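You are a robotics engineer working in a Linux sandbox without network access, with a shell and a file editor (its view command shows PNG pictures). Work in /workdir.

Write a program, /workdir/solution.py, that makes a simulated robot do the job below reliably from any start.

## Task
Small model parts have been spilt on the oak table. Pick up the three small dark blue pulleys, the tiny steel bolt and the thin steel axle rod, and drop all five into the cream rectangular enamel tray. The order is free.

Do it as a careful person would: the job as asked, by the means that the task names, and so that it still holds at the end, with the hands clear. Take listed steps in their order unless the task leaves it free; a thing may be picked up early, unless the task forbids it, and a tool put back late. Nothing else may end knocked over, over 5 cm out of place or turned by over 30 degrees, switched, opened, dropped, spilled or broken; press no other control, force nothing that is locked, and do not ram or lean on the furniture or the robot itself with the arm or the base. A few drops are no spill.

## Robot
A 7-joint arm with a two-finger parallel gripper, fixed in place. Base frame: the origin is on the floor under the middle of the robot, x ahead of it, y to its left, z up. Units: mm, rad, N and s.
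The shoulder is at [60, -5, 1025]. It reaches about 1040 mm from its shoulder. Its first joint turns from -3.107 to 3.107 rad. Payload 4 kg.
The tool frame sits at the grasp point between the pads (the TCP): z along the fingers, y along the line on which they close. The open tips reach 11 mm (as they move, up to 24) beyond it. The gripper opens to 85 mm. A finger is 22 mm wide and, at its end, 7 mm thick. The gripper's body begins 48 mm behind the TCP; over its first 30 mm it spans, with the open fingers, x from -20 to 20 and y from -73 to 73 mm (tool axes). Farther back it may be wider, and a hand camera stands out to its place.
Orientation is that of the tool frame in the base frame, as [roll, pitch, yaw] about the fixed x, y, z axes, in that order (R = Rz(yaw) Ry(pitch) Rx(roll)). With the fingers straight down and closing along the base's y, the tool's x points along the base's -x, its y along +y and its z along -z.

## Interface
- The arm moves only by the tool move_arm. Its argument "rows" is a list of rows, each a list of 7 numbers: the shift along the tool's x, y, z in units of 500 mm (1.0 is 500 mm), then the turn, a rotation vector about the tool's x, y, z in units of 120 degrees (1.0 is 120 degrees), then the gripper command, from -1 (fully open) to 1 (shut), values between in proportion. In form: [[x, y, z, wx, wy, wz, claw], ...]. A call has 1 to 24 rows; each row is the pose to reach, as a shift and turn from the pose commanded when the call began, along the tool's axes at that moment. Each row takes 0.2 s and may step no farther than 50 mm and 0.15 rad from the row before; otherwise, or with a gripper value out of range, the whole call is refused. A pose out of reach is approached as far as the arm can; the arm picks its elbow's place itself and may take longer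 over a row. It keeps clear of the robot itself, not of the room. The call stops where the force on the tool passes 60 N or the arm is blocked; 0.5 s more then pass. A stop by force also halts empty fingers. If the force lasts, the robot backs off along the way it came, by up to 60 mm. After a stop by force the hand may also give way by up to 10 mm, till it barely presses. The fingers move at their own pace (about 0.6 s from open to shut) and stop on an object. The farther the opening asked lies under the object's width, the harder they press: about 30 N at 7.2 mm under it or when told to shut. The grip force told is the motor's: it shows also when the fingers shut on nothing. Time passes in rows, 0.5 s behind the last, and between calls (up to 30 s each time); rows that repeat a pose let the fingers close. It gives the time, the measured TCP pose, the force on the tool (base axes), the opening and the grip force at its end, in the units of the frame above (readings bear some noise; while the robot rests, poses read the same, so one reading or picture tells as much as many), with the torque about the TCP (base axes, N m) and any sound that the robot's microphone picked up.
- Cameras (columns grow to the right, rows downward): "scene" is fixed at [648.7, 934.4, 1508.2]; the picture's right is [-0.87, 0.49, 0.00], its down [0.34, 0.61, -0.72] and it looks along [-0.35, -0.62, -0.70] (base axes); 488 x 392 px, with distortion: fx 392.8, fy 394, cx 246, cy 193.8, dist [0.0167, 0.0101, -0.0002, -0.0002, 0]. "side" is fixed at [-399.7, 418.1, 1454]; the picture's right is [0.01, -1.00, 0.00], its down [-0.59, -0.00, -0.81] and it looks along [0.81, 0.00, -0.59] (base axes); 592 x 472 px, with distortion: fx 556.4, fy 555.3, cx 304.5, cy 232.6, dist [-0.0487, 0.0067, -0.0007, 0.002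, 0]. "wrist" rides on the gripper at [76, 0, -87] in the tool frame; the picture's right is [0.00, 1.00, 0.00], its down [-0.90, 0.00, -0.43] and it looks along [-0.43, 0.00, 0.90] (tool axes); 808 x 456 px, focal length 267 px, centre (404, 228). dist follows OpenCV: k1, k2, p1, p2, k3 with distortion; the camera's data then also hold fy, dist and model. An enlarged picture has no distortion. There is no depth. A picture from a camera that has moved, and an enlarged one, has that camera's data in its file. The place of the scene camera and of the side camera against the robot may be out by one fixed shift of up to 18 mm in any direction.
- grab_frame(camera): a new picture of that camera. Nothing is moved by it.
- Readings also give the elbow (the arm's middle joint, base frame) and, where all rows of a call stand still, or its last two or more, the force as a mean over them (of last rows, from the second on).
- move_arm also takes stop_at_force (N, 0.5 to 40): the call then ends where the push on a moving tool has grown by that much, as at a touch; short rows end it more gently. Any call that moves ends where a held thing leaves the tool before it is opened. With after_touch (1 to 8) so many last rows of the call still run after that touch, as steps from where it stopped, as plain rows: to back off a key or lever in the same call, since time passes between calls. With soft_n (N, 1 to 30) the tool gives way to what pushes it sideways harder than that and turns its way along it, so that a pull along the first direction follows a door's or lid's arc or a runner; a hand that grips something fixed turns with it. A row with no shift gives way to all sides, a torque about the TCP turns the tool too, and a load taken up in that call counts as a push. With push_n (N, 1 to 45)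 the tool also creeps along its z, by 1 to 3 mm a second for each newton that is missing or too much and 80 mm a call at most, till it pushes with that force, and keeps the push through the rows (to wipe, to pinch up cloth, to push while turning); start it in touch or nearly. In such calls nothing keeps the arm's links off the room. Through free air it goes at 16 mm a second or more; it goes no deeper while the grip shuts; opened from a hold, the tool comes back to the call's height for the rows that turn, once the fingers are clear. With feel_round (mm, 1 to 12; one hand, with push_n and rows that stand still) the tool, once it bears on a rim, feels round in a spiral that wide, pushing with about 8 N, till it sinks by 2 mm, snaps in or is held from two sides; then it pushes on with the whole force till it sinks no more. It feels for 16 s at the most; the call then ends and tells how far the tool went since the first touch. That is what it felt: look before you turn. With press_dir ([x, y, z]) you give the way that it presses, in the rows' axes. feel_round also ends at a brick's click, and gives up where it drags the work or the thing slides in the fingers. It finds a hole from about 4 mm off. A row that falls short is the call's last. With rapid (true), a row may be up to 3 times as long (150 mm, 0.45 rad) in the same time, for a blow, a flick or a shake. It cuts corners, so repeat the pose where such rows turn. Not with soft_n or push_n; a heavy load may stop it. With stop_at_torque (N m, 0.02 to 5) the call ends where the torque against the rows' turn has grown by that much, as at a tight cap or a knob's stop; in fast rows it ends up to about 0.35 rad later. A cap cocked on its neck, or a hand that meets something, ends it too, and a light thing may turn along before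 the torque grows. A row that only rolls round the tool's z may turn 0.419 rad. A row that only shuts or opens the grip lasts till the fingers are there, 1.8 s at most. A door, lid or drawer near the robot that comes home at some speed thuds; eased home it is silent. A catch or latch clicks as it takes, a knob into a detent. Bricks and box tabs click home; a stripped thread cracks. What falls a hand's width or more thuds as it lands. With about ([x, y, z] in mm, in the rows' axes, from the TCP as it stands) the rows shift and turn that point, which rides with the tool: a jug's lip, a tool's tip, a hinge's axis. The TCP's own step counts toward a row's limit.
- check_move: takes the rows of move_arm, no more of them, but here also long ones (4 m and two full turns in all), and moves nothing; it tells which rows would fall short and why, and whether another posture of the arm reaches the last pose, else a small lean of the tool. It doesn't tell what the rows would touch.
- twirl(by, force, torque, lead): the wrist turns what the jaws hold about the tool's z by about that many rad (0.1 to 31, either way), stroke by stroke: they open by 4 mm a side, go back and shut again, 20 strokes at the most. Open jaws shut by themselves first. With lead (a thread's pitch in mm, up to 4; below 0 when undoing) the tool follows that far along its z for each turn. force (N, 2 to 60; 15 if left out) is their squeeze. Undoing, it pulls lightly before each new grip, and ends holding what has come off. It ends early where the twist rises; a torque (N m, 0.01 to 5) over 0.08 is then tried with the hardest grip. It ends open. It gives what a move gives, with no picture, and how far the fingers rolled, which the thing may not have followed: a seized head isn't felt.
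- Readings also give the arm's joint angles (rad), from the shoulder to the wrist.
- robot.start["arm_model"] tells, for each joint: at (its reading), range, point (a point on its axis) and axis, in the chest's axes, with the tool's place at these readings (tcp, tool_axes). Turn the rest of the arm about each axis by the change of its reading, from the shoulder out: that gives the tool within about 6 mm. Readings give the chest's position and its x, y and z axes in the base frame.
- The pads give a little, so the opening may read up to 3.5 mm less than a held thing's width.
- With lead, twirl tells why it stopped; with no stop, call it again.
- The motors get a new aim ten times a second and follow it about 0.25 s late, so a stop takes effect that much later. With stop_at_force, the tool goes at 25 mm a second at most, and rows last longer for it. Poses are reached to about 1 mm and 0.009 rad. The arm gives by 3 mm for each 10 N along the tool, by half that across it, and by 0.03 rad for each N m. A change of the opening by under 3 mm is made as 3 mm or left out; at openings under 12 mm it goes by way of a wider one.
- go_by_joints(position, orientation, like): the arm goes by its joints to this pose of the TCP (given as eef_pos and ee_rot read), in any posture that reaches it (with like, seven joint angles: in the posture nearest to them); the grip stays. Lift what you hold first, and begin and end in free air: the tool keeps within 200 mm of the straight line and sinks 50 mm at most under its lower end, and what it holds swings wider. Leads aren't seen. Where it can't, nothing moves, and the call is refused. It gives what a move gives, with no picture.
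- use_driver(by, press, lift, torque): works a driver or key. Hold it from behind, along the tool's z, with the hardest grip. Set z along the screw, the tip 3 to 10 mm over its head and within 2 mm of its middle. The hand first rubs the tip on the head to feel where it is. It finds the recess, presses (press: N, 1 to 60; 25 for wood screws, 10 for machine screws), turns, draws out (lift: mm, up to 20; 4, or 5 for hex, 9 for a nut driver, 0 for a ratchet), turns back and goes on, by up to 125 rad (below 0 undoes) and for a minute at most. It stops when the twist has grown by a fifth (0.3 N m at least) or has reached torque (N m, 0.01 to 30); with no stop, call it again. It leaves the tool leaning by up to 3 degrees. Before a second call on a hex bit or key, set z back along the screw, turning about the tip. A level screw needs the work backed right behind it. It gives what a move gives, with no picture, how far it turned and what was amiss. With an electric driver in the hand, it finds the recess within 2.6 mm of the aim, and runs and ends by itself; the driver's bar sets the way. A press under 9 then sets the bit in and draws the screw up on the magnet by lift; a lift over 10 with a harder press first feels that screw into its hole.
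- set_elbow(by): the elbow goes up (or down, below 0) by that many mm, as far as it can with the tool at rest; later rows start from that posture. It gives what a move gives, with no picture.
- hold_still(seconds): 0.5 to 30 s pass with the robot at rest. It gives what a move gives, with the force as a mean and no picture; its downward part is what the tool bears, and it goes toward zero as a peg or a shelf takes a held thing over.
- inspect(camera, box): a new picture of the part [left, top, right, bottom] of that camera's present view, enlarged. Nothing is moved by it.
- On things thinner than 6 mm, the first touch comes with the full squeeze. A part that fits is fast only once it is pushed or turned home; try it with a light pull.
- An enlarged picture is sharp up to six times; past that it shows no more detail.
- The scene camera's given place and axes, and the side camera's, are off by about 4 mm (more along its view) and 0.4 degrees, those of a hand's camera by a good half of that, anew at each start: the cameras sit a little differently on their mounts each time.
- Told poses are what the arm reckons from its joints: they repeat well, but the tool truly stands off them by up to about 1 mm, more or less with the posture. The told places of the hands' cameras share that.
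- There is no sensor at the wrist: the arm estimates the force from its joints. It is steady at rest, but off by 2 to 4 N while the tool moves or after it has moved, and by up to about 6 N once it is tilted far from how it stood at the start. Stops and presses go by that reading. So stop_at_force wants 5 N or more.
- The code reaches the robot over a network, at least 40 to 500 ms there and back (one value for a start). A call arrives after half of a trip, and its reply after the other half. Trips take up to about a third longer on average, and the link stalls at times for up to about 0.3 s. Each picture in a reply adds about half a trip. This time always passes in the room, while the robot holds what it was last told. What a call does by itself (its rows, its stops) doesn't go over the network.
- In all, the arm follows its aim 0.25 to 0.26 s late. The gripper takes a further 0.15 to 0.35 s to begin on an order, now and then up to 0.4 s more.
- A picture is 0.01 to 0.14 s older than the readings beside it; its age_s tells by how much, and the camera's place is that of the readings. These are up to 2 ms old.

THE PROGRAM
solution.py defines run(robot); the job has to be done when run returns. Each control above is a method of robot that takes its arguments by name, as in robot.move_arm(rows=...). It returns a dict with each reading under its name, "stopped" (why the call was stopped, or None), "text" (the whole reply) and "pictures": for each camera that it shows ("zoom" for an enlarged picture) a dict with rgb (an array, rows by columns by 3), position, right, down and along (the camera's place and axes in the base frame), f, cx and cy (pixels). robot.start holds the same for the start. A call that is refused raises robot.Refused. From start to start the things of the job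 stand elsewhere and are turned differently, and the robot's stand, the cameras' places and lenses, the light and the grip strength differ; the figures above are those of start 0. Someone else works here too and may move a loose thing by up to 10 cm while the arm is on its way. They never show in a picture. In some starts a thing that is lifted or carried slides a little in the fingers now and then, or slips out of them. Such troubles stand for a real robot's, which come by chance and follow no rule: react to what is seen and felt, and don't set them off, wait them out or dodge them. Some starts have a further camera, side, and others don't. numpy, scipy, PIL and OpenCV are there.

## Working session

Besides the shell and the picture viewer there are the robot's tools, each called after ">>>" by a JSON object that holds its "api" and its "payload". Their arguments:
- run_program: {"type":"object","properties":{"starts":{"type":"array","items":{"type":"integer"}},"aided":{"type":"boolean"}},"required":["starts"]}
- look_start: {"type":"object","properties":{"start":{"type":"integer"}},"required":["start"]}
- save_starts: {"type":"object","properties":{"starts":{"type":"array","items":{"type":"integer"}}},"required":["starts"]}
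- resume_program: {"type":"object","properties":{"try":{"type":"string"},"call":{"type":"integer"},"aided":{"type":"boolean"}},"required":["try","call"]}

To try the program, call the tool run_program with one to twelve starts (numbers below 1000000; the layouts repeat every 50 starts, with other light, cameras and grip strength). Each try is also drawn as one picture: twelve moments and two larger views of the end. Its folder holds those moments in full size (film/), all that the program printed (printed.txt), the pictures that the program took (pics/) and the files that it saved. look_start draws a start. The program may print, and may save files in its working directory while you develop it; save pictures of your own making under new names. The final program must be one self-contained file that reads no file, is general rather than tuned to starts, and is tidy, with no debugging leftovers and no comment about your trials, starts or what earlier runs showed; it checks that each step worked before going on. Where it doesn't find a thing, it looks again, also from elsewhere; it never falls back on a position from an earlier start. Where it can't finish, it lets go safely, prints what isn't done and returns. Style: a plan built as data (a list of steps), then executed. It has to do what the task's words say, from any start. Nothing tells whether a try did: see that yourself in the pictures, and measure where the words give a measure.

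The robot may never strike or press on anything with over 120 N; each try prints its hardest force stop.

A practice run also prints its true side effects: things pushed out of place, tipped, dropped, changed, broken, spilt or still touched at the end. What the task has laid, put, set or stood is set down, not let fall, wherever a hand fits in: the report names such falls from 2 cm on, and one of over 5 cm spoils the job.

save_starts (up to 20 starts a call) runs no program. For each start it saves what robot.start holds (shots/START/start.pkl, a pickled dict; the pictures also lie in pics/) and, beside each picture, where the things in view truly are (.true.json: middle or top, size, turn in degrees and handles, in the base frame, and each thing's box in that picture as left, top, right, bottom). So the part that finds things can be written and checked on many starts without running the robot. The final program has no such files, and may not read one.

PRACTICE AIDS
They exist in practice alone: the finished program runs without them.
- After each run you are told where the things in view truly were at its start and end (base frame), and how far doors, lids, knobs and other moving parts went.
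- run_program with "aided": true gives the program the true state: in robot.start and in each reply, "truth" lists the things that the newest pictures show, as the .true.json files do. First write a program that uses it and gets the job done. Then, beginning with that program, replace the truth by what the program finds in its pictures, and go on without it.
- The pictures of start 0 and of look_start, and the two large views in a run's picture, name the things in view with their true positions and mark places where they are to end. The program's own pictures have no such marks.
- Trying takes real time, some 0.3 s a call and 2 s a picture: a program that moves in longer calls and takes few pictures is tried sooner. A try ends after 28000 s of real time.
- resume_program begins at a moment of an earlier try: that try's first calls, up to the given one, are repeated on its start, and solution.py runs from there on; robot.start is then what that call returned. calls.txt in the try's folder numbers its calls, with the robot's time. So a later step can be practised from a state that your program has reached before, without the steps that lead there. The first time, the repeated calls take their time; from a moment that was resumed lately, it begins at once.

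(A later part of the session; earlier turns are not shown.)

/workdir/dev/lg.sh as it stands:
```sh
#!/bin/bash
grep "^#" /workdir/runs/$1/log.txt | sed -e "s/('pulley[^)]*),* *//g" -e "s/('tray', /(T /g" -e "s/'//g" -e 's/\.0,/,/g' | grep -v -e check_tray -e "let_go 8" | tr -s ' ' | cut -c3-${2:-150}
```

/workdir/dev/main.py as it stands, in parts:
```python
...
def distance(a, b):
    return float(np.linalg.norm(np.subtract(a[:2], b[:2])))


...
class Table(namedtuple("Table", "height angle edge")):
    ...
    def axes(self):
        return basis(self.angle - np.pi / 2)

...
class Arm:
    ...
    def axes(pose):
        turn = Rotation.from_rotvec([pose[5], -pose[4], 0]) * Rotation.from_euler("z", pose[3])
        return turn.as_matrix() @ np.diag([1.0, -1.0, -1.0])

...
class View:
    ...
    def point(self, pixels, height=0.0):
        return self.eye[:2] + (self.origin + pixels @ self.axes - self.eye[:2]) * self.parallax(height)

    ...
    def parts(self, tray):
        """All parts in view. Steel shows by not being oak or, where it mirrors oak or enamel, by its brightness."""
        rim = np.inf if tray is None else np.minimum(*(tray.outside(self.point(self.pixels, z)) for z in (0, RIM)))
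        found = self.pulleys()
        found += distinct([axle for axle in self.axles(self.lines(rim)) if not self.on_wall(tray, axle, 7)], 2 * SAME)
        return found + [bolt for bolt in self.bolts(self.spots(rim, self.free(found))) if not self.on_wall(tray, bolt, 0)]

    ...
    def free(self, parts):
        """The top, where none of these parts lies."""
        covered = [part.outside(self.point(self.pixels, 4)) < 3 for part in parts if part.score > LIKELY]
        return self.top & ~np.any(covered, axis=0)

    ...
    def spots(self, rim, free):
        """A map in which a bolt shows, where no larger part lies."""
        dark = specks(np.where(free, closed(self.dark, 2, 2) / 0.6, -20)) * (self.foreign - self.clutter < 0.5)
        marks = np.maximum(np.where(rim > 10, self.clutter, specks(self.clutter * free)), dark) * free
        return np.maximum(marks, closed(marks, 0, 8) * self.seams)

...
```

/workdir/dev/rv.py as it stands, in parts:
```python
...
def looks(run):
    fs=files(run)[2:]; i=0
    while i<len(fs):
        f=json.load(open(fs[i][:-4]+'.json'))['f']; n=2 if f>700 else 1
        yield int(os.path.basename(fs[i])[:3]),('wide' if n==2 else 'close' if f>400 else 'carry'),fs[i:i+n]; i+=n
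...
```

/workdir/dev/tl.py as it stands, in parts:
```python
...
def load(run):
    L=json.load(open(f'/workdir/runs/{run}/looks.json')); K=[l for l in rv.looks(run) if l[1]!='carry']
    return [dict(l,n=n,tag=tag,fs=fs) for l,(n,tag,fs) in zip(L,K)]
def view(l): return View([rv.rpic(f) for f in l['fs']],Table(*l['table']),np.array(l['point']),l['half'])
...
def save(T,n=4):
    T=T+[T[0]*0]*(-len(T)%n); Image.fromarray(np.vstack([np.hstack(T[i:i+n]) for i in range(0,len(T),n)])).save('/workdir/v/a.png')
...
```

```bash
cd /workdir; dev/lg.sh 019_start52 | head -40; grep -n -A12 "^# rake" runs/019_start52/log.txt | head -40
```

```text
look 8 [182. 799.] 450 [(bolt, 341, 769, 0.62), (bolt, 295, 815, 0.57), (bolt, 328, 782, 0.37)] 
look 11 [408. 572.] 450 [(bolt, 472, 415, 0.46)] 
look 14 [634. 346.] 450 [(T 525, 351, 1.16), (bolt, 578, 202, 0.81)] 
look 17 [860. 119.] 450 [(axle, 808, 233, 0.82), (bolt, 866, 244, 0.37)] 
look 19 [525. 351.] 330 [(T 526, 351, 1.11), (bolt, 579, 202, 0.93)] 
look 21 [808. 233.] 235 [(axle, 810, 234, 0.75), (bolt, 839, 279, 0.41)] 
rake [axle, [810.4, 234.42], -0.91, 0.75]
look 30 [779. 210.] 235 [] 
look 33 [779. 210.] 450 [(axle, 889, 253, 0.84), (bolt, 579, 202, 0.96)] 
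look 35 [889. 253.] 235 [(axle, 891, 255, 0.64), (bolt, 868, 246, 0.37)] 
rake [axle, [891.21, 255.24], -0.91, 0.64]
look 45 [792. 179.] 235 [(axle, 870, 238, 0.59)] 
look 47 [870. 238.] 235 [(axle, 870, 238, 0.46)] 
look 50 [870. 238.] 450 [(axle, 867, 237, 0.67)] 
look 52 [867. 237.] 235 [(axle, 870, 237, 0.49)] 
look 55 [867. 237.] 450 [(axle, 868, 237, 0.68)] 
look 57 [868. 237.] 235 [(axle, 872, 234, 0.49)] 
look 60 [868. 237.] 450 [(axle, 867, 237, 0.78)] 
look 62 [867. 237.] 235 [(axle, 871, 235, 0.48)] 
look 65 [867. 237.] 450 [(axle, 867, 237, 0.79)] 
look 67 [867. 237.] 235 [(axle, 870, 237, 0.46)] 
look 70 [182. 799.] 450 [(bolt, 340, 769, 0.61), (bolt, 294, 816, 0.56), (bolt, 328, 782, 0.38)] 
look 73 [408. 572.] 450 [(bolt, 473, 414, 0.54)] 
look 76 [634. 346.] 450 [(T 525, 351, 1.16), (bolt, 579, 202, 0.82)] 
look 79 [860. 119.] 450 [(axle, 868, 237, 0.53)] 
look 81 [868. 237.] 235 [(axle, 876, 229, 0.48)] 
look 84 [913. 2.] 450 [] 
look 87 [715. 201.] 450 [(axle, 868, 237, 0.76), (bolt, 579, 202, 0.95), (bolt, 798, 313, 0.42)] 
look 89 [868. 237.] 235 [(axle, 870, 238, 0.47)] 
look 92 [868. 237.] 450 [(axle, 868, 237, 0.77)] 
look 94 [868. 237.] 235 [(axle, 870, 238, 0.45)] 
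look 97 [868. 237.] 450 [(axle, 867, 238, 0.72)] 
look 99 [867. 238.] 235 [(axle, 870, 237, 0.42)] 
look 102 [867. 238.] 450 [(axle, 868, 237, 0.77)] 
look 104 [868. 237.] 235 [(axle, 870, 238, 0.42)] 
look 107 [868. 237.] 450 [(axle, 867, 237, 0.79)] 
look 109 [867. 237.] 235 [(axle, 870, 238, 0.47)] 
look 112 [867. 237.] 450 [(axle, 868, 237, 0.78)] 
look 115 [489. 427.] 450 [(T 523, 352, 1.12), ] 
look 117 [868. 237.] 235 [(axle, 873, 234, 0.5)] 
16:# rake ['axle', [810.4, 234.42], -0.91, 0.75]
17-22 t44.4 rows 13 claw 0.29  [822.5 244.9 904.6] gap 30.4 f [-1.2 -0.1 -0.7] 
18-23 t48.6 rows 18 claw 0.29 F [822.3 244.7 818.8] gap 30.4 f [0.1 0.6 0.6] 
19-24 t53.6 rows 24 claw 0.29 F [822.5 244.3 785.7] gap 30.4 f [0.4 1.7 1. ] stopped in row 22: the force on the tool changed by as much as was asked; the commanded pose now lies on the row's line, as far along as the tool got
20-25 t54.4 rows 1 claw 0.29  [822.6 244.5 785.7] gap 30.4 f [0.5 2.  0.5] 
21-26 t59.7 rows 24 claw 0.29 F [786.7 216.5 786.1] gap 30.4 f [-0.4  0.9 -0.4] 
22-27 t60.9 rows 3 claw 0.29 F [783.3 213.8 786. ] gap 30.4 f [ 0.3  0.9 -0.2] 
23-28 t62.1 rows 3 claw 0.29  [782.3 213.3 904.7] gap 30.4 f [-0.5 -0.1 -0.8] 
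24-29 t65.5 rows 14 claw 0.29  [741.1 244.4 905.9] gap 30.4 f [-0.1  0.6  0.1] 
25-# look 30 [779. 210.] 235 [] 
26-31 t69.9 rows 15 claw 0.29  [ 704.5  177.8 1112.9] gap 30.4 f [ 0.3  0.1 -0.8] 
27-# look 33 [779. 210.] 450 [('pulley', 553.0, 229.0, 0.92), ('axle', 889.0, 253.0, 0.84), ('bolt', 579.0, 202.0, 0.96)] 
28-34 t76.0 rows 15 claw 0.29  [816.9 276.4 896. ] gap 30.4 f [ 0.6  1.2 -0.7] 
--
30:# rake ['axle', [891.21, 255.24], -0.91, 0.64]
31-36 t80.1 rows 13 claw 0.29  [897.9 261.9 900.9] gap 30.4 f [ 2.1  1.1 -0.8] 
32-37 t84.1 rows 17 claw 0.29 F [898.4 261.5 816.4] gap 30.4 f [ 1.6  1.  -0.5] 
33-38 t88.7 rows 24 claw 0.29 F [898.9 261.7 785.6] gap 30.4 f [0.8 0.4 0.3] stopped in row 20: the force on the tool changed by as much as was asked; the commanded pose now lies on the row's line, as far along as the tool got
34-39 t89.5 rows 1 claw 0.29  [898.8 261.8 786.1] gap 30.4 f [ 2.1  1.  -1.1] 
35-40 t94.9 rows 24 claw 0.29 F [860.7 232.  785.8] gap 30.4 f [1.2 1.1 0.3] 
36-41 t100.3 rows 24 claw 0.29 F [823.5 203.2 786.4] gap 30.4 f [ 2.2  2.  -1.1] 
37-42 t105.1 rows 21 claw 0.29 F [792.  178.9 785.7] gap 30.4 f [ 1.7  1.5 -0.5] 
38-43 t106.3 rows 3 claw 0.29  [791.9 178.9 901.2] gap 30.4 f [ 0.6  1.3 -1.4] 
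39-44 t109.7 rows 14 claw 0.29  [753.8 213.3 905.9] gap 30.4 f [-1.1  0.7 -0.3] 
40-# look 45 [792. 179.] 235 [('axle', 870.0, 238.0, 0.59)] 
41-46 t112.1 rows 4 claw 0.29  [804.6 263.4 899.1] gap 30.4 f [-0.7 -0.1 -0.6] 
42-# look 47 [870. 238.] 235 [('axle', 870.0, 238.0, 0.46)] 
--
342:# rake ['axle', [870.96, 237.79], -0.9, 0.48]
343-377 t838.2 rows 13 claw 0.29  [879.4 243.7 898.5] gap 29.3 f [1.6 0.9 0.2] 
344-378 t842.2 rows 17 claw 0.29 F [879.2 244.4 813.1] gap 29.3 f [1.7 1.7 1. ] 
345-379 t846.6 rows 22 claw 0.29 F [879.7 244.1 785.8] gap 29.3 f [0.9 1.6 0.4] stopped in row 19: the force on the tool changed by as much as was asked; the commanded pose now lies on the row's line, as far along as the tool got
346-380 t847.6 rows 1 claw 0.29  [879.  244.4 787.1] gap 29.3 f [1.3 1.5 0.3] 
347-381 t853.0 rows 24 claw 0.29 F [841.7 215.1 786.7] gap 29.3 f [ 1.9  2.1 -0.1] 
348-382 t858.3 rows 24 claw 0.29 F [804.5 186.2 787. ] gap 29.3 f [ 1.7  2.4 -0.4] 
349-383 t860.1 rows 6 claw 0.29 F [797.7 180.1 786.5] gap 29.3 f [1.5 1.3 0.3] 
350-384 t861.4 rows 3 claw 0.29  [797.2 180.6 898.9] gap 29.3 f [ 1.5  2.2 -0.7] 
351-385 t864.8 rows 14 claw 0.29  [757.1 212.7 902.7] gap 29.3 f [ 0.6  0.6 -0.3] 
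352-# look 386 [797. 179.] 235 [('axle', 796.0, 180.0, 0.83), ('bolt', 869.0, 246.0, 0.45)] 
353-# pick ['axle', [796.3, 179.75], -0.9, 0.83] [[796.3, 179.75], -0.9, 0.27, 0]
```

```bash
cd /workdir; dev/lg.sh 018_start52 | head -60; ls runs/019_start52; cat runs/019_start52/printed.txt
```

```text
look 8 [182. 799.] 450 []
look 11 [408. 572.] 450 [(T 523, 353, 0.34), ]
look 14 [634. 346.] 450 [(T 525, 351, 1.15), (bolt, 578, 202, 0.81)]
look 17 [860. 119.] 450 [(axle, 808, 233, 0.82)]
look 19 [525. 351.] 235 [(T 526, 352, 1.0), ]
look 21 [332. 495.] 235 []
pick [pulley, [332.47, 493.83], 0, 0.92] [[332.47, 493.83], 1.07, 0, 0.0]
deliver pulley [[332.47, 493.83], 1.07, 0, 0.0]
let_go 1
look 33 [526. 352.] 235 [(T 526, 349, 1.03), ]
look 35 [526. 352.] 235 [(T 525, 350, 0.97), ]
look 37 [554. 229.] 235 [(T 527, 349, 0.4), (bolt, 579, 202, 0.92)]
pick [pulley, [553.9, 228.89], 0, 0.89] [[555.97, 234.52], 1.22, 0, 6.0]
deliver pulley [[555.97, 234.52], 1.22, 0, 6.0]
look 51 [526. 349.] 235 [(T 526, 351, 1.11), ]
look 53 [465. 603.] 235 []
pick [pulley, [465.92, 601.64], 0, 0.89] [[465.95, 601.71], 1.24, 0.01, 0.08]
deliver pulley [[465.95, 601.71], 1.24, 0.01, 0.08]
look 69 [526. 351.] 235 [(T 526, 350, 1.1), ]
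look 71 [579. 202.] 235 [(T 529, 346, 0.35), (bolt, 580, 202, 0.94)]
pick [bolt, [579.62, 201.79], 0, 0.94] [[579.62, 201.79], 0.63, 0, 0.0]
deliver bolt [[579.62, 201.79], 0.63, 0, 0.0]
let_go 1
look 83 [526. 350.] 235 [(T 526, 350, 1.1), (bolt, 553, 323, 0.86)]
look 85 [808. 233.] 235 [(axle, 811, 234, 0.72), (bolt, 840, 280, 0.4)]
rake [axle, [811.08, 234.34], -0.91, 0.72]
look 94 [779. 210.] 235 [(axle, 779, 210, 0.87)]
pick [axle, [778.85, 210.09], -0.93, 0.87] [[778.85, 210.09], -0.93, 0.24, 0]
deliver axle [[778.85, 210.09], -0.93, 0.24, 0]
let_go 1
look 106 [526. 350.] 235 [(T 526, 350, 1.05), (axle, 573, 323, 0.46), (bolt, 552, 323, 0.88)]
look 108 [526. 351.] 235 [(T 531, 349, 0.67), (bolt, 553, 325, 0.51)]
look 111 [526. 351.] 450 [(T 526, 351, 1.15), (axle, 567, 328, 0.43), (bolt, 551, 324, 0.74)]
look 113 [573. 323.] 235 [(T 526, 352, 0.61), (axle, 563, 338, 0.39), (bolt, 552, 325, 0.54)]
look 115 [563. 338.] 235 [(T 527, 353, 0.69), (axle, 577, 324, 0.33), (bolt, 553, 325, 0.53)]
look 117 [577. 324.] 235 [(T 527, 351, 0.63), (axle, 573, 327, 0.51), (bolt, 552, 326, 0.68), (bolt, 613, 295, 0.37)]
make_room [axle, [525.94, 350.68], -0.65, 1.0]
look 125 [509. 328.] 235 [(T 511, 330, 0.94), (axle, 549, 311, 0.31), (bolt, 537, 302, 0.7)]
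look 127 [526. 351.] 235 [(T 511, 331, 0.63), (bolt, 538, 304, 0.64)]
look 130 [526. 351.] 450 [(T 510, 330, 0.97), (bolt, 536, 302, 0.6)]
look 132 [549. 311.] 235 [(T 511, 330, 0.61), (axle, 550, 314, 0.38), (bolt, 538, 305, 0.49)]
look 135 [182. 799.] 450 []
look 138 [408. 572.] 450 [(T 511, 335, 0.27), ]
look 141 [634. 346.] 450 [(T 509, 330, 0.94), (bolt, 535, 303, 0.49)]
look 144 [860. 119.] 450 []
look 147 [913. 2.] 450 []
look 150 [715. 201.] 450 [(T 512, 326, 0.35)]
look 153 [489. 427.] 450 [(T 509, 330, 0.93), (axle, 543, 311, 0.31), (bolt, 536, 302, 0.69)]
look 155 [543. 311.] 235 [(T 512, 330, 0.67), (axle, 550, 314, 0.36), (bolt, 538, 304, 0.55)]
look 158 [263. 654.] 450 []
look 161 [334. 838.] 450 []
look 164 [525. 646.] 450 []
look 167 [708. 462.] 450 [(axle, 816, 419, 0.31)]
look 169 [816. 419.] 235 [(axle, 819, 420, 0.35)]
look 172 [899. 271.] 450 []
let_go 1
look 177 [182. 799.] 450 []
look 180 [408. 572.] 450 [(T 510, 333, 0.28), ]
look 183 [634. 346.] 450 [(T 509, 330, 0.94), (bolt, 535, 303, 0.47)]
look 186 [860. 119.] 450 []
calls.txt
film
film.png
log.txt
looks.json
pics
printed.txt
solution.py
put the axle into the tray: no axle was found
bolt: dropped
pulley: the part slipped from the fingers
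pulley: dropped
axle: dropped
All five parts are seen lying in the tray.
```

```bash
cd /workdir; dev/lg.sh 019_start51 | head -70; cat runs/019_start51/printed.txt; ls runs/019_start51/film
```

```text
look 8 [110. 732.] 450 [] 
look 11 [337. 506.] 450 [(bolt, 404, 347, 0.45)] 
look 14 [564. 281.] 450 [(T 436, 278, 0.8), (axle, 565, 253, 0.91)] 
look 17 [791. 55.] 450 [(bolt, 754, 184, 0.92)] 
look 19 [436. 278.] 330 [(T 433, 275, 0.84)] 
look 21 [565. 253.] 235 [(axle, 564, 254, 0.88)] 
pick [axle, [563.63, 254.16], -2.53, 0.88] [[563.63, 254.16], 0.61, 0, 0]
deliver axle [[563.63, 254.16], 0.61, 0, 0]
let_go 1
look 31 [436. 278.] 330 [(T 476, 328, 1.09)] 
look 33 [476. 328.] 330 [(T 476, 328, 1.1)] 
look 35 [518. 261.] 235 [(T 478, 333, 0.59), (axle, 541, 257, 0.89)] 
look 37 [541. 257.] 235 [(T 478, 331, 0.5), (axle, 541, 256, 0.91)] 
pick [axle, [541.38, 256.28], -2.43, 0.91] [[541.38, 256.28], 0.71, 0, 0]
deliver axle [[541.38, 256.28], 0.71, 0, 0]
let_go 1
look 47 [476. 328.] 330 [(axle, 522, 271, 0.84)] cmp
tip_in [axle, [521.79, 271.34], -2.3, 0.84]
look 55 [476. 328.] 330 [(axle, 522, 271, 0.84)] cmp
make_room [axle, [521.9, 271.23], -2.3, 0.84]
look 63 [450. 339.] 330 [(T 454, 339, 1.09)] 
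look 65 [516. 283.] 235 [(T 455, 343, 0.56), (axle, 522, 275, 0.97), (bolt, 490, 262, 0.43)] 
pick [axle, [522.12, 275.42], -2.31, 0.97] [[522.12, 275.42], 0.83, 0, 0]
deliver axle [[522.12, 275.42], 0.83, 0, 0]
look 79 [450. 339.] 330 [(axle, 473, 325, 0.58)] cmp
look 81 [754. 184.] 235 [(bolt, 754, 184, 0.93)] 
pick [bolt, [753.59, 183.95], 0, 0.93] [[753.59, 183.95], 0.26, 0, 0.0]
deliver bolt [[753.59, 183.95], 0.26, 0, 0.0]
let_go 1
look 93 [450. 339.] 330 [(bolt, 505, 309, 0.93)] cmp
make_room [bolt, [505.04, 308.76], 0, 0.93]
look 101 [443. 344.] 330 [(axle, 467, 330, 0.93), (T 446, 342, 1.1), (bolt, 505, 309, 0.91)] 
look 103 [508. 311.] 235 [(axle, 467, 333, 0.79), (T 447, 343, 0.65), (bolt, 507, 312, 0.89)] 
pick [bolt, [506.65, 312.14], 0, 0.89] [[511.18, 310.02], -0.44, 0, 5.0]
deliver bolt [[511.18, 310.02], -0.44, 0, 5.0]
let_go 1
look 113 [443. 344.] 330 [(bolt, 497, 312, 0.68)] cmp
make_room [bolt, [496.93, 311.97], 0, 0.68]
let_go 1
look 116 [201. 476.] 235 [] 
pick [pulley, [198.46, 478.65], 0, 0.91] [[198.46, 478.65], 1.29, 0, 0.0]
deliver pulley [[198.46, 478.65], 1.29, 0, 0.0]
let_go 1
look 128 [443. 344.] 330 [(bolt, 497, 312, 0.74)] cmp
look 130 [394. 371.] 235 [(axle, 469, 332, 0.93), (T 446, 345, 0.69)] 
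look 132 [376. 522.] 235 [] 
pick [pulley, [374.65, 523.94], 0, 0.89] [[374.65, 523.94], 1.03, 0, 0.0]
deliver pulley [[374.65, 523.94], 1.03, 0, 0.0]
look 148 [443. 344.] 330 [] cmp
look 150 [719. 90.] 235 [] 
pick [pulley, [718.08, 89.27], 0, 0.89] [[718.08, 89.27], 0.13, 0, 0.0]
deliver pulley [[718.08, 89.27], 0.13, 0, 0.0]
look 166 [443. 344.] 330 [] cmp
look 168 [507. 312.] 235 [(axle, 467, 333, 0.79), (T 447, 345, 0.66), (bolt, 498, 315, 0.8)] 
make_room [bolt, [498.33, 315.3], 0, 0.8]
let_go 1
let_go 1
axle: dropped
axle: dropped
bolt: dropped
bolt: dropped
put the bolt into the tray: no room can be made beside the bolt
pulley: dropped
put the bolt into the tray: no room can be made beside the bolt
Not done: put the bolt into the tray
00_0s.png
01_23s.png
02_55s.png
03_75s.png
04_95s.png
05_114s.png
06_150s.png
07_177s.png
08_215s.png
09_253s.png
10_313s.png
11_353s.png
```

View /workdir/runs/019_start51/film.png

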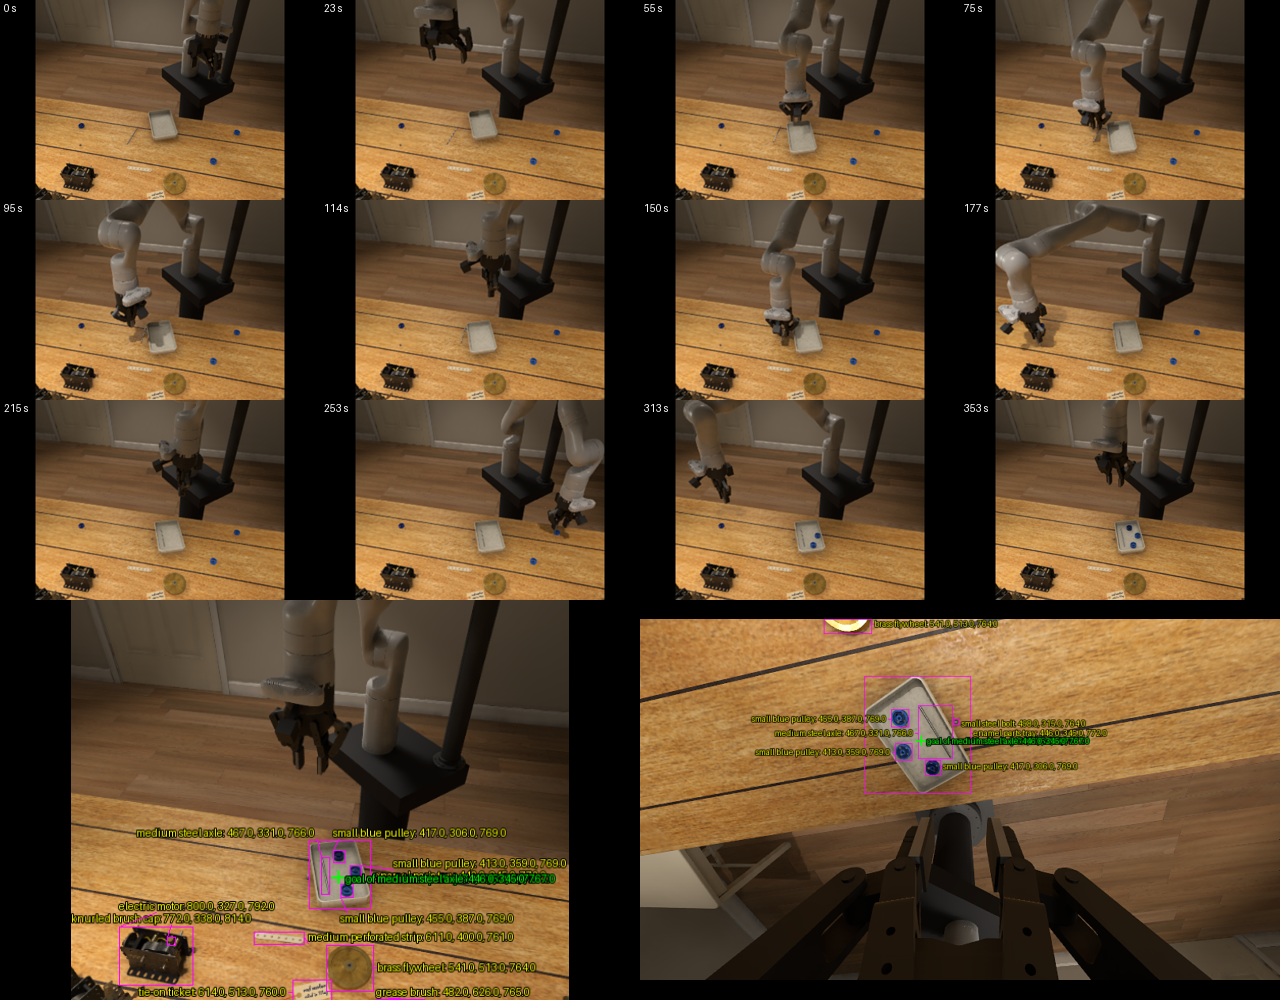

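```bash
cd /workdir; for d in runs/01[1237]_*; do echo -n "$(basename $d): "; grep -c -E "^# (make_room|tip_in)" $d/log.txt | tr '\n' ' '; cat $d/printed.txt | grep -v "All five" | tr '\n' ';'; echo; done; python3 - <<'E'
import json,glob
for f in sorted(glob.glob('runs/019_*/looks.json')):
    R=json.load(open(f)); last=None; out=[]
    for r in R:
        for t in r['truth']:
            if 'tray' in t['name']:
                c=(round(t['centre'][0]),round(t['centre'][1]),round(t.get('turn_deg',t.get('yaw',0)) or 0))
                if c!=last: out.append(c); last=c
    print(f,out)
print(R[3]['truth'][:1])
E
```

```text
011_start0: pulley: the fingers did not close on the pulley;axle: the part slipped from the fingers;
011_start2: bolt: the part slipped from the fingers;
011_start3: 
012_start12: 
012_start13: pulley: the fingers did not close on the pulley;pulley: the part slipped from the fingers;axle: the part slipped from the fingers;
012_start14: put the axle into the tray: no axle was found;put the axle into the tray: no axle was found;Not done: put the axle into the tray;
012_start16: axle: the part slipped from the fingers;
012_start17: 
012_start6: pulley: the part slipped from the fingers;bolt: the part slipped from the fingers;axle: the part slipped from the fingers;
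012_start7: bolt: the part slipped from the fingers;put the bolt into the tray: no bolt was found;axle: the part slipped from the fingers;put the bolt into the tray: no bolt was found;Not done: put the bolt into the tray;
012_start8: 
013_start1: 0 
013_start10: 0 
013_start11: 0 
013_start15: 0 
013_start18: 0 
013_start4: 0 pulley: the part slipped from the fingers;
013_start5: 0 
013_start9: 0 pulley: the part slipped from the fingers;pulley: the part slipped from the fingers;
017_start121: 0 
017_start122: 0 pulley: the fingers did not close on the pulley;
017_start123: 0 bolt: the part slipped from the fingers;axle: the part slipped from the fingers;axle: the part slipped from the fingers;
017_start124: 0 pulley: the fingers did not close on the pulley;axle: the part slipped from the fingers;axle: the fingers did not close on the axle;axle: the part slipped from the fingers;
017_start126: 0 
017_start27: 0 pulley: the fingers did not close on the pulley;
017_start70: 0 
017_start75: 0 
017_start78: 0 
017_start79: 0 
runs/019_start51/looks.json [(432, 277, 67), (474, 330, 65), (454, 341, 65), (446, 345, 65)]
runs/019_start52/looks.json [(527, 352, 143), (506, 368, 143)]
runs/019_start53/looks.json [(443, 453, 55), (421, 468, 55), (412, 474, 55)]
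runs/019_start56/looks.json [(499, 464, -137), (481, 485, -138), (472, 493, -137)]
runs/019_start57/looks.json [(281, 527, -86), (255, 524, -85)]
runs/019_start58/looks.json [(467, 396, 15), (465, 403, 15)]
[{'name': 'small blue pulley', 'centre': [239.0, 644.0, 765.0], 'size': [24.0, 24.0, 10.0], 'yaw': -74.0, 'tilt': 0, 'foot_top_z': [760.0, 770.0]}]grep: runs/011_start0/log.txt: No such file or directory
grep: runs/011_start2/log.txt: No such file or directory
grep: runs/011_start3/log.txt: No such file or directory
grep: runs/012_start12/log.txt: No such file or directory
grep: runs/012_start13/log.txt: No such file or directory
grep: runs/012_start14/log.txt: No such file or directory
grep: runs/012_start16/log.txt: No such file or directory
grep: runs/012_start17/log.txt: No such file or directory
grep: runs/012_start6/log.txt: No such file or directory
grep: runs/012_start7/log.txt: No such file or directory
grep: runs/012_start8/log.txt: No such file or directory
```

```bash
cd /workdir; dev/lg.sh 019_start53 | head -64; echo; dev/lg.sh 019_start58 | head -64
```

```text
look 8 [178. 800.] 450 [(bolt, 344, 773, 0.7), (bolt, 298, 818, 0.38), (bolt, 331, 786, 0.37)] 
look 11 [405. 575.] 450 [(T 443, 455, 0.92), (bolt, 547, 569, 0.36)] 
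look 14 [632. 349.] 450 [(T 446, 452, 0.52), (axle, 754, 295, 0.89), (bolt, 693, 357, 0.86), (bolt, 701, 413, 0.41), (bolt, 775, 424, 0.36)] 
look 17 [859. 124.] 450 [(bolt, 839, 281, 0.53), (bolt, 855, 263, 0.4)] 
look 19 [443. 455.] 330 [(T 444, 456, 1.05)] 
look 21 [754. 295.] 235 [(axle, 754, 295, 0.92), (bolt, 694, 357, 0.93)] 
pick [axle, [754, 295.01], -2.88, 0.92] [[754, 295.01], 0.27, 0.09, 0]
deliver axle [[754, 295.01], 0.27, 0.09, 0]
let_go 1
look 33 [443. 455.] 330 [(axle, 505, 429, 0.83)] cmp
make_room [axle, [505.5, 428.89], -2.36, 0.83]
look 41 [421. 472.] 330 [(T 422, 470, 1.07)] 
look 43 [498. 428.] 235 [(T 421, 468, 0.49), (axle, 505, 430, 0.87), (bolt, 474, 417, 0.36)] 
pick [axle, [505.01, 429.56], -2.36, 0.87] [[505.01, 429.56], 0.78, 0, 0]
deliver axle [[505.01, 429.56], 0.78, 0, 0]
let_go 1
look 53 [421. 472.] 330 [(axle, 486, 438, 0.79)] cmp
look 55 [475. 444.] 235 [(T 420, 469, 0.69), (axle, 485, 438, 0.89), (bolt, 464, 428, 0.51)] 
make_room [axle, [485.26, 438.25], -2.32, 0.89]
look 63 [412. 477.] 330 [(T 413, 476, 1.07), (axle, 486, 437, 0.73)] 
look 65 [485. 438.] 235 [(T 413, 475, 0.62), (axle, 485, 438, 0.95)] 
pick [axle, [485.35, 438.2], -2.32, 0.95] [[490.77, 444.08], 0.83, 0, 8]
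deliver axle [[490.77, 444.08], 0.83, 0, 8]
look 79 [412. 477.] 330 [(axle, 429, 463, 0.61)] cmp
look 81 [694. 357.] 235 [(bolt, 694, 358, 0.9)] 
pick [bolt, [694.25, 357.54], 0, 0.9] [[694.44, 357.64], 0.51, 0.01, 0.21]
deliver bolt [[694.44, 357.64], 0.51, 0.01, 0.21]
let_go 1
look 93 [412. 477.] 330 [(bolt, 463, 453, 0.95)] cmp
tip_in [bolt, [462.98, 452.8], 0, 0.95]
look 100 [412. 477.] 330 [(bolt, 463, 453, 0.92)] cmp
make_room [bolt, [462.71, 452.78], 0, 0.92]
let_go 1
look 104 [277. 708.] 235 [] 
pick [pulley, [275.86, 707.85], 0, 0.9] [[276.07, 708.55], 1.27, 0.05, 0.73]
deliver pulley [[276.07, 708.55], 1.27, 0.05, 0.73]
let_go 1
look 116 [412. 477.] 330 [(bolt, 463, 453, 0.94)] cmp
look 118 [383. 527.] 235 [(axle, 429, 463, 0.95), (T 413, 478, 0.69), ] 
look 120 [580. 337.] 235 [] 
pick [pulley, [580.62, 337.24], 0, 0.9] [[580.62, 337.24], 0.57, 0, 0.0]
deliver pulley [[580.62, 337.24], 0.57, 0, 0.0]
look 136 [412. 477.] 330 [] cmp
look 138 [255. 514.] 235 [] 
pick [pulley, [255.66, 514.3], 0, 0.92] [[260.31, 518.09], 0.68, 0, 6.0]
deliver pulley [[260.31, 518.09], 0.68, 0, 6.0]
look 154 [412. 477.] 330 [] cmp
look 156 [468. 452.] 235 [(axle, 427, 463, 0.83), (T 411, 476, 0.72), (bolt, 462, 455, 0.75)] 
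make_room [bolt, [462.04, 454.61], 0, 0.75]
let_go 1
let_go 1

look 8 [174. 797.] 450 [(axle, 284, 826, 0.35), (bolt, 305, 805, 0.7), (bolt, 292, 817, 0.56), (bolt, 310, 800, 0.53), (bolt, 262, 848, 0.48), (bolt
look 11 [401. 572.] 450 [(T 462, 395, 0.53), ] 
look 14 [629. 347.] 450 [(T 464, 394, 0.74), (bolt, 729, 221, 0.97), (bolt, 525, 357, 0.36)] 
look 17 [856. 122.] 450 [(bolt, 728, 221, 0.92)] 
look 19 [464. 394.] 330 [(T 465, 393, 0.94)] 
look 21 [284. 826.] 235 [(axle, 286, 825, 0.43), (bolt, 308, 804, 0.65), (bolt, 266, 845, 0.59), (bolt, 295, 816, 0.54), (bolt, 277, 835, 0.53), (bo
look 24 [174. 797.] 450 [(axle, 284, 827, 0.34), (bolt, 305, 805, 0.7), (bolt, 310, 800, 0.55), (bolt, 292, 818, 0.53), (bolt, 262, 848, 0.53), (bol
look 26 [284. 827.] 235 [(axle, 286, 826, 0.39), (bolt, 308, 804, 0.65), (bolt, 266, 845, 0.57), (bolt, 277, 835, 0.51), (bolt, 295, 816, 0.5), (bol
look 29 [401. 572.] 450 [(T 462, 395, 0.53), ] 
look 32 [629. 347.] 450 [(axle, 524, 412, 0.59), (T 464, 394, 0.75), (bolt, 730, 221, 0.97), (bolt, 525, 357, 0.39)] 
look 35 [856. 122.] 450 [(bolt, 728, 221, 0.93)] 
look 38 [910. 6.] 450 [] 
look 41 [711. 203.] 450 [(axle, 775, 278, 0.86), (bolt, 728, 222, 0.88)] 
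look 43 [775. 278.] 235 [(axle, 776, 280, 0.87), (bolt, 729, 223, 0.95)] 
pick [axle, [775.94, 279.55], -2.95, 0.87] [[775.94, 279.55], 0.19, 0.14, 0]
deliver axle [[775.94, 279.55], 0.19, 0.14, 0]
let_go 1
look 55 [464. 394.] 330 [(bolt, 484, 357, 0.39), (axle, 533, 367, 0.51)] cmp
tip_in [axle, [532.9, 366.93], -2.96, 0.51]
look 63 [464. 394.] 330 [(axle, 499, 364, 0.4), (bolt, 538, 378, 0.42)] cmp
look 65 [729. 221.] 235 [(bolt, 729, 223, 0.93)] 
pick [bolt, [729.22, 222.68], 0, 0.93] [[729.22, 222.68], 0.32, 0, 0.0]
deliver bolt [[729.22, 222.68], 0.32, 0, 0.0]
let_go 1
look 77 [464. 394.] 330 [(bolt, 527, 349, 0.87)] cmp
make_room [bolt, [527.1, 348.76], 0, 0.87]
let_go 1
look 83 [464. 394.] 330 [(bolt, 527, 349, 0.83)] cmp
make_room [bolt, [526.98, 348.84], 0, 0.83]
look 91 [462. 404.] 330 [(T 463, 399, 0.91), (bolt, 529, 350, 0.84)] 
look 93 [516. 359.] 235 [(axle, 490, 370, 0.67), (T 459, 401, 0.7), (bolt, 527, 353, 0.84)] 
make_room [bolt, [527.14, 352.53], 0, 0.84]
let_go 1
look 97 [308. 497.] 235 [] 
pick [pulley, [309.37, 497.49], 0, 0.91] [[309.37, 497.49], 1.11, 0, 0.0]
deliver pulley [[309.37, 497.49], 1.11, 0, 0.0]
let_go 1
look 109 [462. 404.] 330 [] cmp
look 111 [412. 432.] 235 [(T 460, 401, 0.63)] 
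look 113 [237. 642.] 235 [] 
pick [pulley, [236.76, 641.34], 0, 0.91] [[236.76, 641.34], 1.3, 0, 0.0]
deliver pulley [[236.76, 641.34], 1.3, 0, 0.0]
look 129 [462. 404.] 330 [] cmp
look 131 [508. 276.] 235 [(bolt, 526, 352, 0.85)] 
pick [pulley, [508.67, 278.05], 0, 0.87] [[508.67, 278.05], 0.55, 0, 0.0]
deliver pulley [[508.67, 278.05], 0.55, 0, 0.0]
look 145 [462. 404.] 330 [] cmp
look 147 [527. 349.] 235 [(axle, 491, 370, 0.79), (T 460, 400, 0.59), (bolt, 527, 352, 0.81)] 
pick [bolt, [527.03, 352.14], 0, 0.81] [[528.9, 347.5], 1.95, 0, -5.0]
deliver bolt [[528.9, 347.5], 1.95, 0, -5.0]
let_go 1
look 157 [462. 404.] 330 [(bolt, 521, 352, 0.75)] cmp
look 159 [527. 352.] 235 [(axle, 495, 372, 0.68), (T 459, 400, 0.62), (bolt, 520, 354, 0.76)] 
make_room [bolt, [519.73, 354.01], 0, 0.76]
let_go 1
let_go 1
```

```bash
cd /workdir; cat dev/one.py; cat dev/t7.py; cat dev/t8.py; cat dev/rv.py
```

```text
from tl import *
rows=[]
for a in sys.argv[1:]:
    run,n,x,y=a.split(','); p=np.array([float(x),float(y)])
    L=[l for l in load(run) if l['n']>=int(n) and distance(l['point'],p)<(190 if l['tag']=='wide' else 75)]
    for l in L[:3]:
        v=view(l); tr=v.trays(); tray=tr[0] if tr and tr[0].score>LIKELY else Thing('tray',np.array(l['tray'][:2]),l['tray'][2],1)
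        rim=np.minimum(*(tray.outside(v.point(v.pixels, z)) for z in (0, RIM)))
        found=v.parts(tray)
        print(l['n'],l['tag'],[(f.kind,*f.point.round().tolist(),round(np.degrees(f.angle)),round(f.score,2)) for f in found if f.kind!='pulley'])
        px=((p-v.origin)@v.axes.T*4)
        f=lambda a: cv2.resize(cv2.getRectSubPix(a.clip(0,255).astype(np.uint8),(120,70),(float(px[0]),float(px[1]))),(300,175),interpolation=cv2.INTER_CUBIC)
        g=lambda a: f(np.dstack([a*255]*3))
        rows.append(np.hstack([f(v.rgb),g(v.foreign),g(v.clutter),g(v.spots(rim,[f for f in found if f.kind!='bolt']))]))
Image.fromarray(np.vstack(rows)).save('/workdir/v/b.png')
from sets import *
from PIL import Image
from multiprocessing import Pool
NAMES=dict(bolt='small steel bolt',axle='medium steel axle'); RR=dict(bolt=40,axle=130)
def crop(v,p,txt,R):
    x,y=((v.eye[:2]+(p-v.eye[:2])/v.parallax(3)-v.origin)@v.axes.T*4).round().astype(int)
    f=lambda a: cv2.resize(cv2.getRectSubPix(a.clip(0,255).astype(np.uint8),(2*R,2*R),(float(x),float(y))),(130,130),interpolation=cv2.INTER_CUBIC)
    im=f(v.rgb)
    for i,s in enumerate(txt): cv2.putText(im,s,(1,10+12*i),0,0.4,(255,255,255))
    return np.vstack([im,f(np.dstack([v.marks*255]*3))])
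def work(item):
    v,tray,truth=make(item); found=v.parts(tray); out=[]; rim=np.inf if tray is None else np.minimum(*(tray.outside(v.point(v.pixels, z)) for z in (0, RIM))); v.marks=v.lines(rim); lens='W' if len(v.rgb)>800 else 'C'
    for kind in RR:
        ts=[k for k in truth if k['name']==NAMES[kind]]
        for k in ts:
            c=np.array(k['centre'][:2]); m=[f for f in found if f.kind==kind and distance(f.point,c)<(8 if kind=='bolt' else 15)]
            pts=[c] if kind!='axle' else [c+s*45*unit(np.radians(k['yaw']+90)) for s in (-1,1)]
            found=[f for f in found if not any(f is x for x in m)]
            if all(v.sample(v.room,np.array(pts))>13) and k['centre'][2]<790:
                s=max([x.score for x in m],default=0); out.append((kind,'T',s,crop(v,c,[item[1]+lens,'T %.2f'%s],RR[kind]),lens))
    for f in found:
        if f.kind in RR and distance(f.point,[60,0])<REACH: out.append((f.kind,'F',-f.score,crop(v,f.point,[item[1]+lens,'F %.2f'%f.score],RR[f.kind]),lens))
    return out
if __name__=='__main__':
    cv2.setNumThreads(1); I=items(sys.argv[1:]); O=sum(Pool(2).map(work,I,4),[]); print(len(I)); rows=[]; z=np.zeros((260,130,3),np.uint8)
    for kind in RR:
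        for tf in 'TF':
            L=sorted([o for o in O if o[:2]==(kind,tf)],key=lambda o:o[2])
            print(kind,tf,len(L),' '.join('%s%d'%(o[4],abs(o[2])*100) for o in L[:28])); rows.append(np.hstack(([o[3] for o in L[:12]]+[z]*12)[:12]))
    Image.fromarray(np.vstack(rows)).save('/workdir/v/a.png')
# paste the real axle and bolt of a view onto a seam of the same view
from tl import *
from multiprocessing import Pool
class Fake(View):
    def __init__(s,v,rgb,c,half):
        size=int(4*half); px=np.round((c-v.origin)@v.axes.T*4-size/2).astype(int); s.cut=(slice(px[1],px[1]+size),slice(px[0],px[0]+size))
        s.given=rgb[s.cut],v.room[s.cut]>0
        View.__init__(s,[dict(position=v.eye)],v.table,v.origin+(px+size/2)@v.axes,half)
    def stitch(s,p,size): return s.given
def work(a):
    run,kind=a; rng=np.random.default_rng(0); out=[]
    name=dict(bolt='small steel bolt',axle='medium steel axle')[kind]
    for l in load(run)[:4]:
        T=[t for t in l['truth'] if t['name']==name]
        if not T: continue
        v=view(l); F=[f for f in v.parts(None) if f.kind==kind and distance(f.point,T[0]['centre'])<6]
        if not F: continue
        f=F[0]; src=(v.eye[:2]+(f.point-v.eye[:2])/v.parallax(3)-v.origin)@v.axes.T*4
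        ok=cv2.erode(cv2.dilate(((v.seams>0.9)&(v.darker>0.9)).astype(np.uint8),np.ones((1,3))),np.ones((5,1)))>0
        free=cv2.blur(v.clutter,(300,60))<0.02; cand=np.argwhere(ok&free&(v.room>90)); cand=cand[(cand.min(1)>250)&(cand.max(1)<len(v.rgb)-250)]
        if not len(cand): continue
        d0=unit(f.angle)@v.axes.T*2; a0=np.arctan2(d0[1],d0[0])
        for ang,off in ([(0,0),(2,0),(4,1),(7,0),(10,0),(0,3),(5,4),(15,0)] if kind=='axle' else [(0,0),(0,1),(0,-2),(0,3),(0,-4),(0,6)]):
            r,c=cand[rng.integers(len(cand))]; col=np.nonzero(ok[r-6:r+7,c])[0]; r=r-6+col.mean()
            dst=np.array([c,r+2*off]); loc=(v.pixels-dst)@basis(np.radians(ang)).T; q=(src+loc@basis(a0)).astype(np.float32)
            al=np.clip((4.4 if kind=='axle' else 8.6)-np.hypot(np.maximum(np.abs(loc[...,0])-(86 if kind=='axle' else 0),0),loc[...,1]),0,1)[...,None]
            rgb=(v.rgb*(1-al)+al*cv2.remap(v.rgb,q[...,0],q[...,1],cv2.INTER_LINEAR)).astype(np.float32)
            p=v.point(dst,2); w=Fake(v,rgb,v.origin+dst@v.axes,120); m=[g for g in w.parts(None) if g.kind==kind and distance(g.point,p)<15]
            g=max(m,key=lambda g:g.score,default=None); want=np.arctan2(*(unit(np.radians(ang))@v.axes)[::-1])
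            err=(g.point-p)@basis(want).T if g else [0,0]
            out.append('%2d(%d,%.1f%s)'%(100*g.score,err[0],err[1],',%.0f'%np.degrees(nearest_turn(g.angle,want,np.pi)-want) if kind=='axle' else '') if g else '--')
        return f'{run[4:]} {kind} free {f.score:.2f}: '+' '.join(out)
    return ''
if __name__=='__main__':
    cv2.setNumThreads(1); import glob
    R=[f.split('/')[-2] for f in sorted(glob.glob('/workdir/runs/*/looks.json'))][:18]
    print('\n'.join(filter(None,Pool(2).map(work,[(r,k) for k in sys.argv[1:] for r in R],1))))
import sys,glob,json,os,functools; sys.path.insert(0,'/workdir/dev')
from main import *
from PIL import Image
def rpic(f):
    j=json.load(open(f[:-4]+'.json')); p={k:np.array(j[k],float) for k in ('position','right','down','along')}
    p.update(f=j['f'],cx=j['cx'],cy=j['cy'],rgb=np.array(Image.open(f).convert('RGB'))); return p
def files(run): return [f for f in sorted(glob.glob(f'/workdir/runs/{run}/pics/*.png')) if not os.path.basename(f).startswith('000')]
@functools.cache
def rtable(run):
    c=f'/workdir/runs/{run}/table.json'
    if not os.path.exists(c): json.dump([float(x) for x in measure_table(*map(rpic,files(run)[:2]))],open(c,'w'))
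    return Table(*json.load(open(c)))
def looks(run):
    fs=files(run)[2:]; i=0
    while i<len(fs):
        f=json.load(open(fs[i][:-4]+'.json'))['f']; n=2 if f>700 else 1
        yield int(os.path.basename(fs[i])[:3]),('wide' if n==2 else 'close' if f>400 else 'carry'),fs[i:i+n]; i+=n
def rview(run,n):
    _,tag,fs=[l for l in looks(run) if l[0]==n][0]; ps=list(map(rpic,fs)); p=ps[0]; t=rtable(run)
    if n>25: t=t._replace(height=759.5)
    g=p['along']*0.946-p['down']*0.324; c=(p['position']+g*(t.height-p['position'][2])/g[2])[:2]
    return View(ps,t,c,260 if tag=='wide' else 165)
def show(vs,out='/workdir/v/a.png'):
    f=lambda a: cv2.resize(np.clip(a,0,255).astype(np.uint8),(660,660),interpolation=cv2.INTER_AREA)
    Image.fromarray(np.vstack([np.hstack([f(v.rgb),f(np.dstack([v.clutter*255]*3))])[100:560] for v in vs])).save(out)
if __name__=='__main__':
    vs=[]
    for a in sys.argv[1:]:
        run,n=a.split(':'); v=rview(run,int(n)); tr=v.trays(); vs.append(v)
        for t in tr+v.parts(tr[0] if tr and tr[0].score>LIKELY else None): print(a,t.kind,t.point.round(),round(np.degrees(t.angle)),round(t.score,2))
    show(vs)
```

```bash
cd /workdir; cat dev/tl.py; cat > dev/two.py <<'E'
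from tl import *
rows=[]
for a in sys.argv[1:]:
    run,n,x,y=a.split(','); p=np.array([float(x),float(y)])
    for l in [l for l in load(run) if l['n']>=int(n) and distance(l['point'],p)<(190 if l['tag']=='wide' else 75)][:1]:
        v=view(l); found=v.parts(None)
        print(l['n'],l['tag'],[(f.kind,*f.point.round().tolist(),round(np.degrees(f.angle)),round(f.score,2)) for f in found if f.kind!='pulley'])
        px=((p-v.origin)@v.axes.T*4)
        f=lambda a: cv2.resize(cv2.getRectSubPix(a.clip(0,255).astype(np.uint8),(400,140),(float(px[0]),float(px[1]))),(400,140),interpolation=cv2.INTER_CUBIC)
        g=lambda a: f(np.dstack([a*255]*3))
        rows.append(np.hstack([f(v.rgb),g(v.foreign),g(v.seams)])); rows.append(np.hstack([g(v.breaks),g(v.clutter),g(v.spots(np.inf,v.free([f for f in found if f.kind!='bolt'])))]))
Image.fromarray(np.vstack(rows)).save('/workdir/v/b.png')
E
python3 dev/two.py 019_start58,21,295,815 019_start53,3,330,785 019_start52,3,330,785
```

```text
# montage of tray looks: RUN[:N]; N = the look's index from the end among looks that show the tray centred
import sys,json; sys.path.insert(0,'/workdir/dev')
import rv
from main import *
from PIL import Image
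def load(run):
    L=json.load(open(f'/workdir/runs/{run}/looks.json')); K=[l for l in rv.looks(run) if l[1]!='carry']
    return [dict(l,n=n,tag=tag,fs=fs) for l,(n,tag,fs) in zip(L,K)]
def view(l): return View([rv.rpic(f) for f in l['fs']],Table(*l['table']),np.array(l['point']),l['half'])
def tile(v,p,txt,R=240,S=390,marks=()):
    px=((p-v.origin)@v.axes.T*4); im=cv2.resize(cv2.getRectSubPix(v.rgb.clip(0,255).astype(np.uint8),(2*R,2*R),(float(px[0]),float(px[1]))),(S,S),interpolation=cv2.INTER_AREA)
    for m in marks:
        q=((m-v.origin)@v.axes.T*4-px)*S/2/R+S/2; cv2.circle(im,tuple(q.round().astype(int).tolist()),14,(0,255,0),1)
    cv2.putText(im,txt,(2,14),0,0.5,(255,255,255)); return im
def save(T,n=4):
    T=T+[T[0]*0]*(-len(T)%n); Image.fromarray(np.vstack([np.hstack(T[i:i+n]) for i in range(0,len(T),n)])).save('/workdir/v/a.png')
if __name__=='__main__':
    T=[]
    for a in sys.argv[1:]:
        run,*n=a.split(':'); L=load(run)
        if n: l=[l for l in L if l['n']==int(n[0])][0]
        else: l=[l for l in L if l['tray'] and l['tag']=='close' and distance(l['point'],l['tray'])<12][-1]
        st=[(t['name'][-4:],t['centre'],t['yaw']) for t in l['truth'] if t['name'] in('small steel bolt','medium steel axle')]
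        print(run,l['n'],st); v=view(l)
        T.append(tile(v,np.array(l['tray'][:2]),f"{run[4:]}:{l['n']}",marks=[v.eye[:2]+(np.array(s[1][:2])-v.eye[:2])/v.parallax(s[1][2]-760) for s in st if s[0]=='bolt']))
    save(T)
27 close [('axle', 286.0, 825.0, 135, 0.43), ('bolt', 308.0, 804.0, 0, 0.65), ('bolt', 266.0, 845.0, 0, 0.59), ('bolt', 295.0, 816.0, 0, 0.54), ('bolt', 277.0, 835.0, 0, 0.53), ('bolt', 260.0, 851.0, 0, 0.38)]
9 wide [('bolt', 344.0, 773.0, 0, 0.7), ('bolt', 298.0, 818.0, 0, 0.38), ('bolt', 331.0, 786.0, 0, 0.37)]
9 wide [('bolt', 341.0, 769.0, 0, 0.62), ('bolt', 295.0, 815.0, 0, 0.57), ('bolt', 328.0, 782.0, 0, 0.37)]
```

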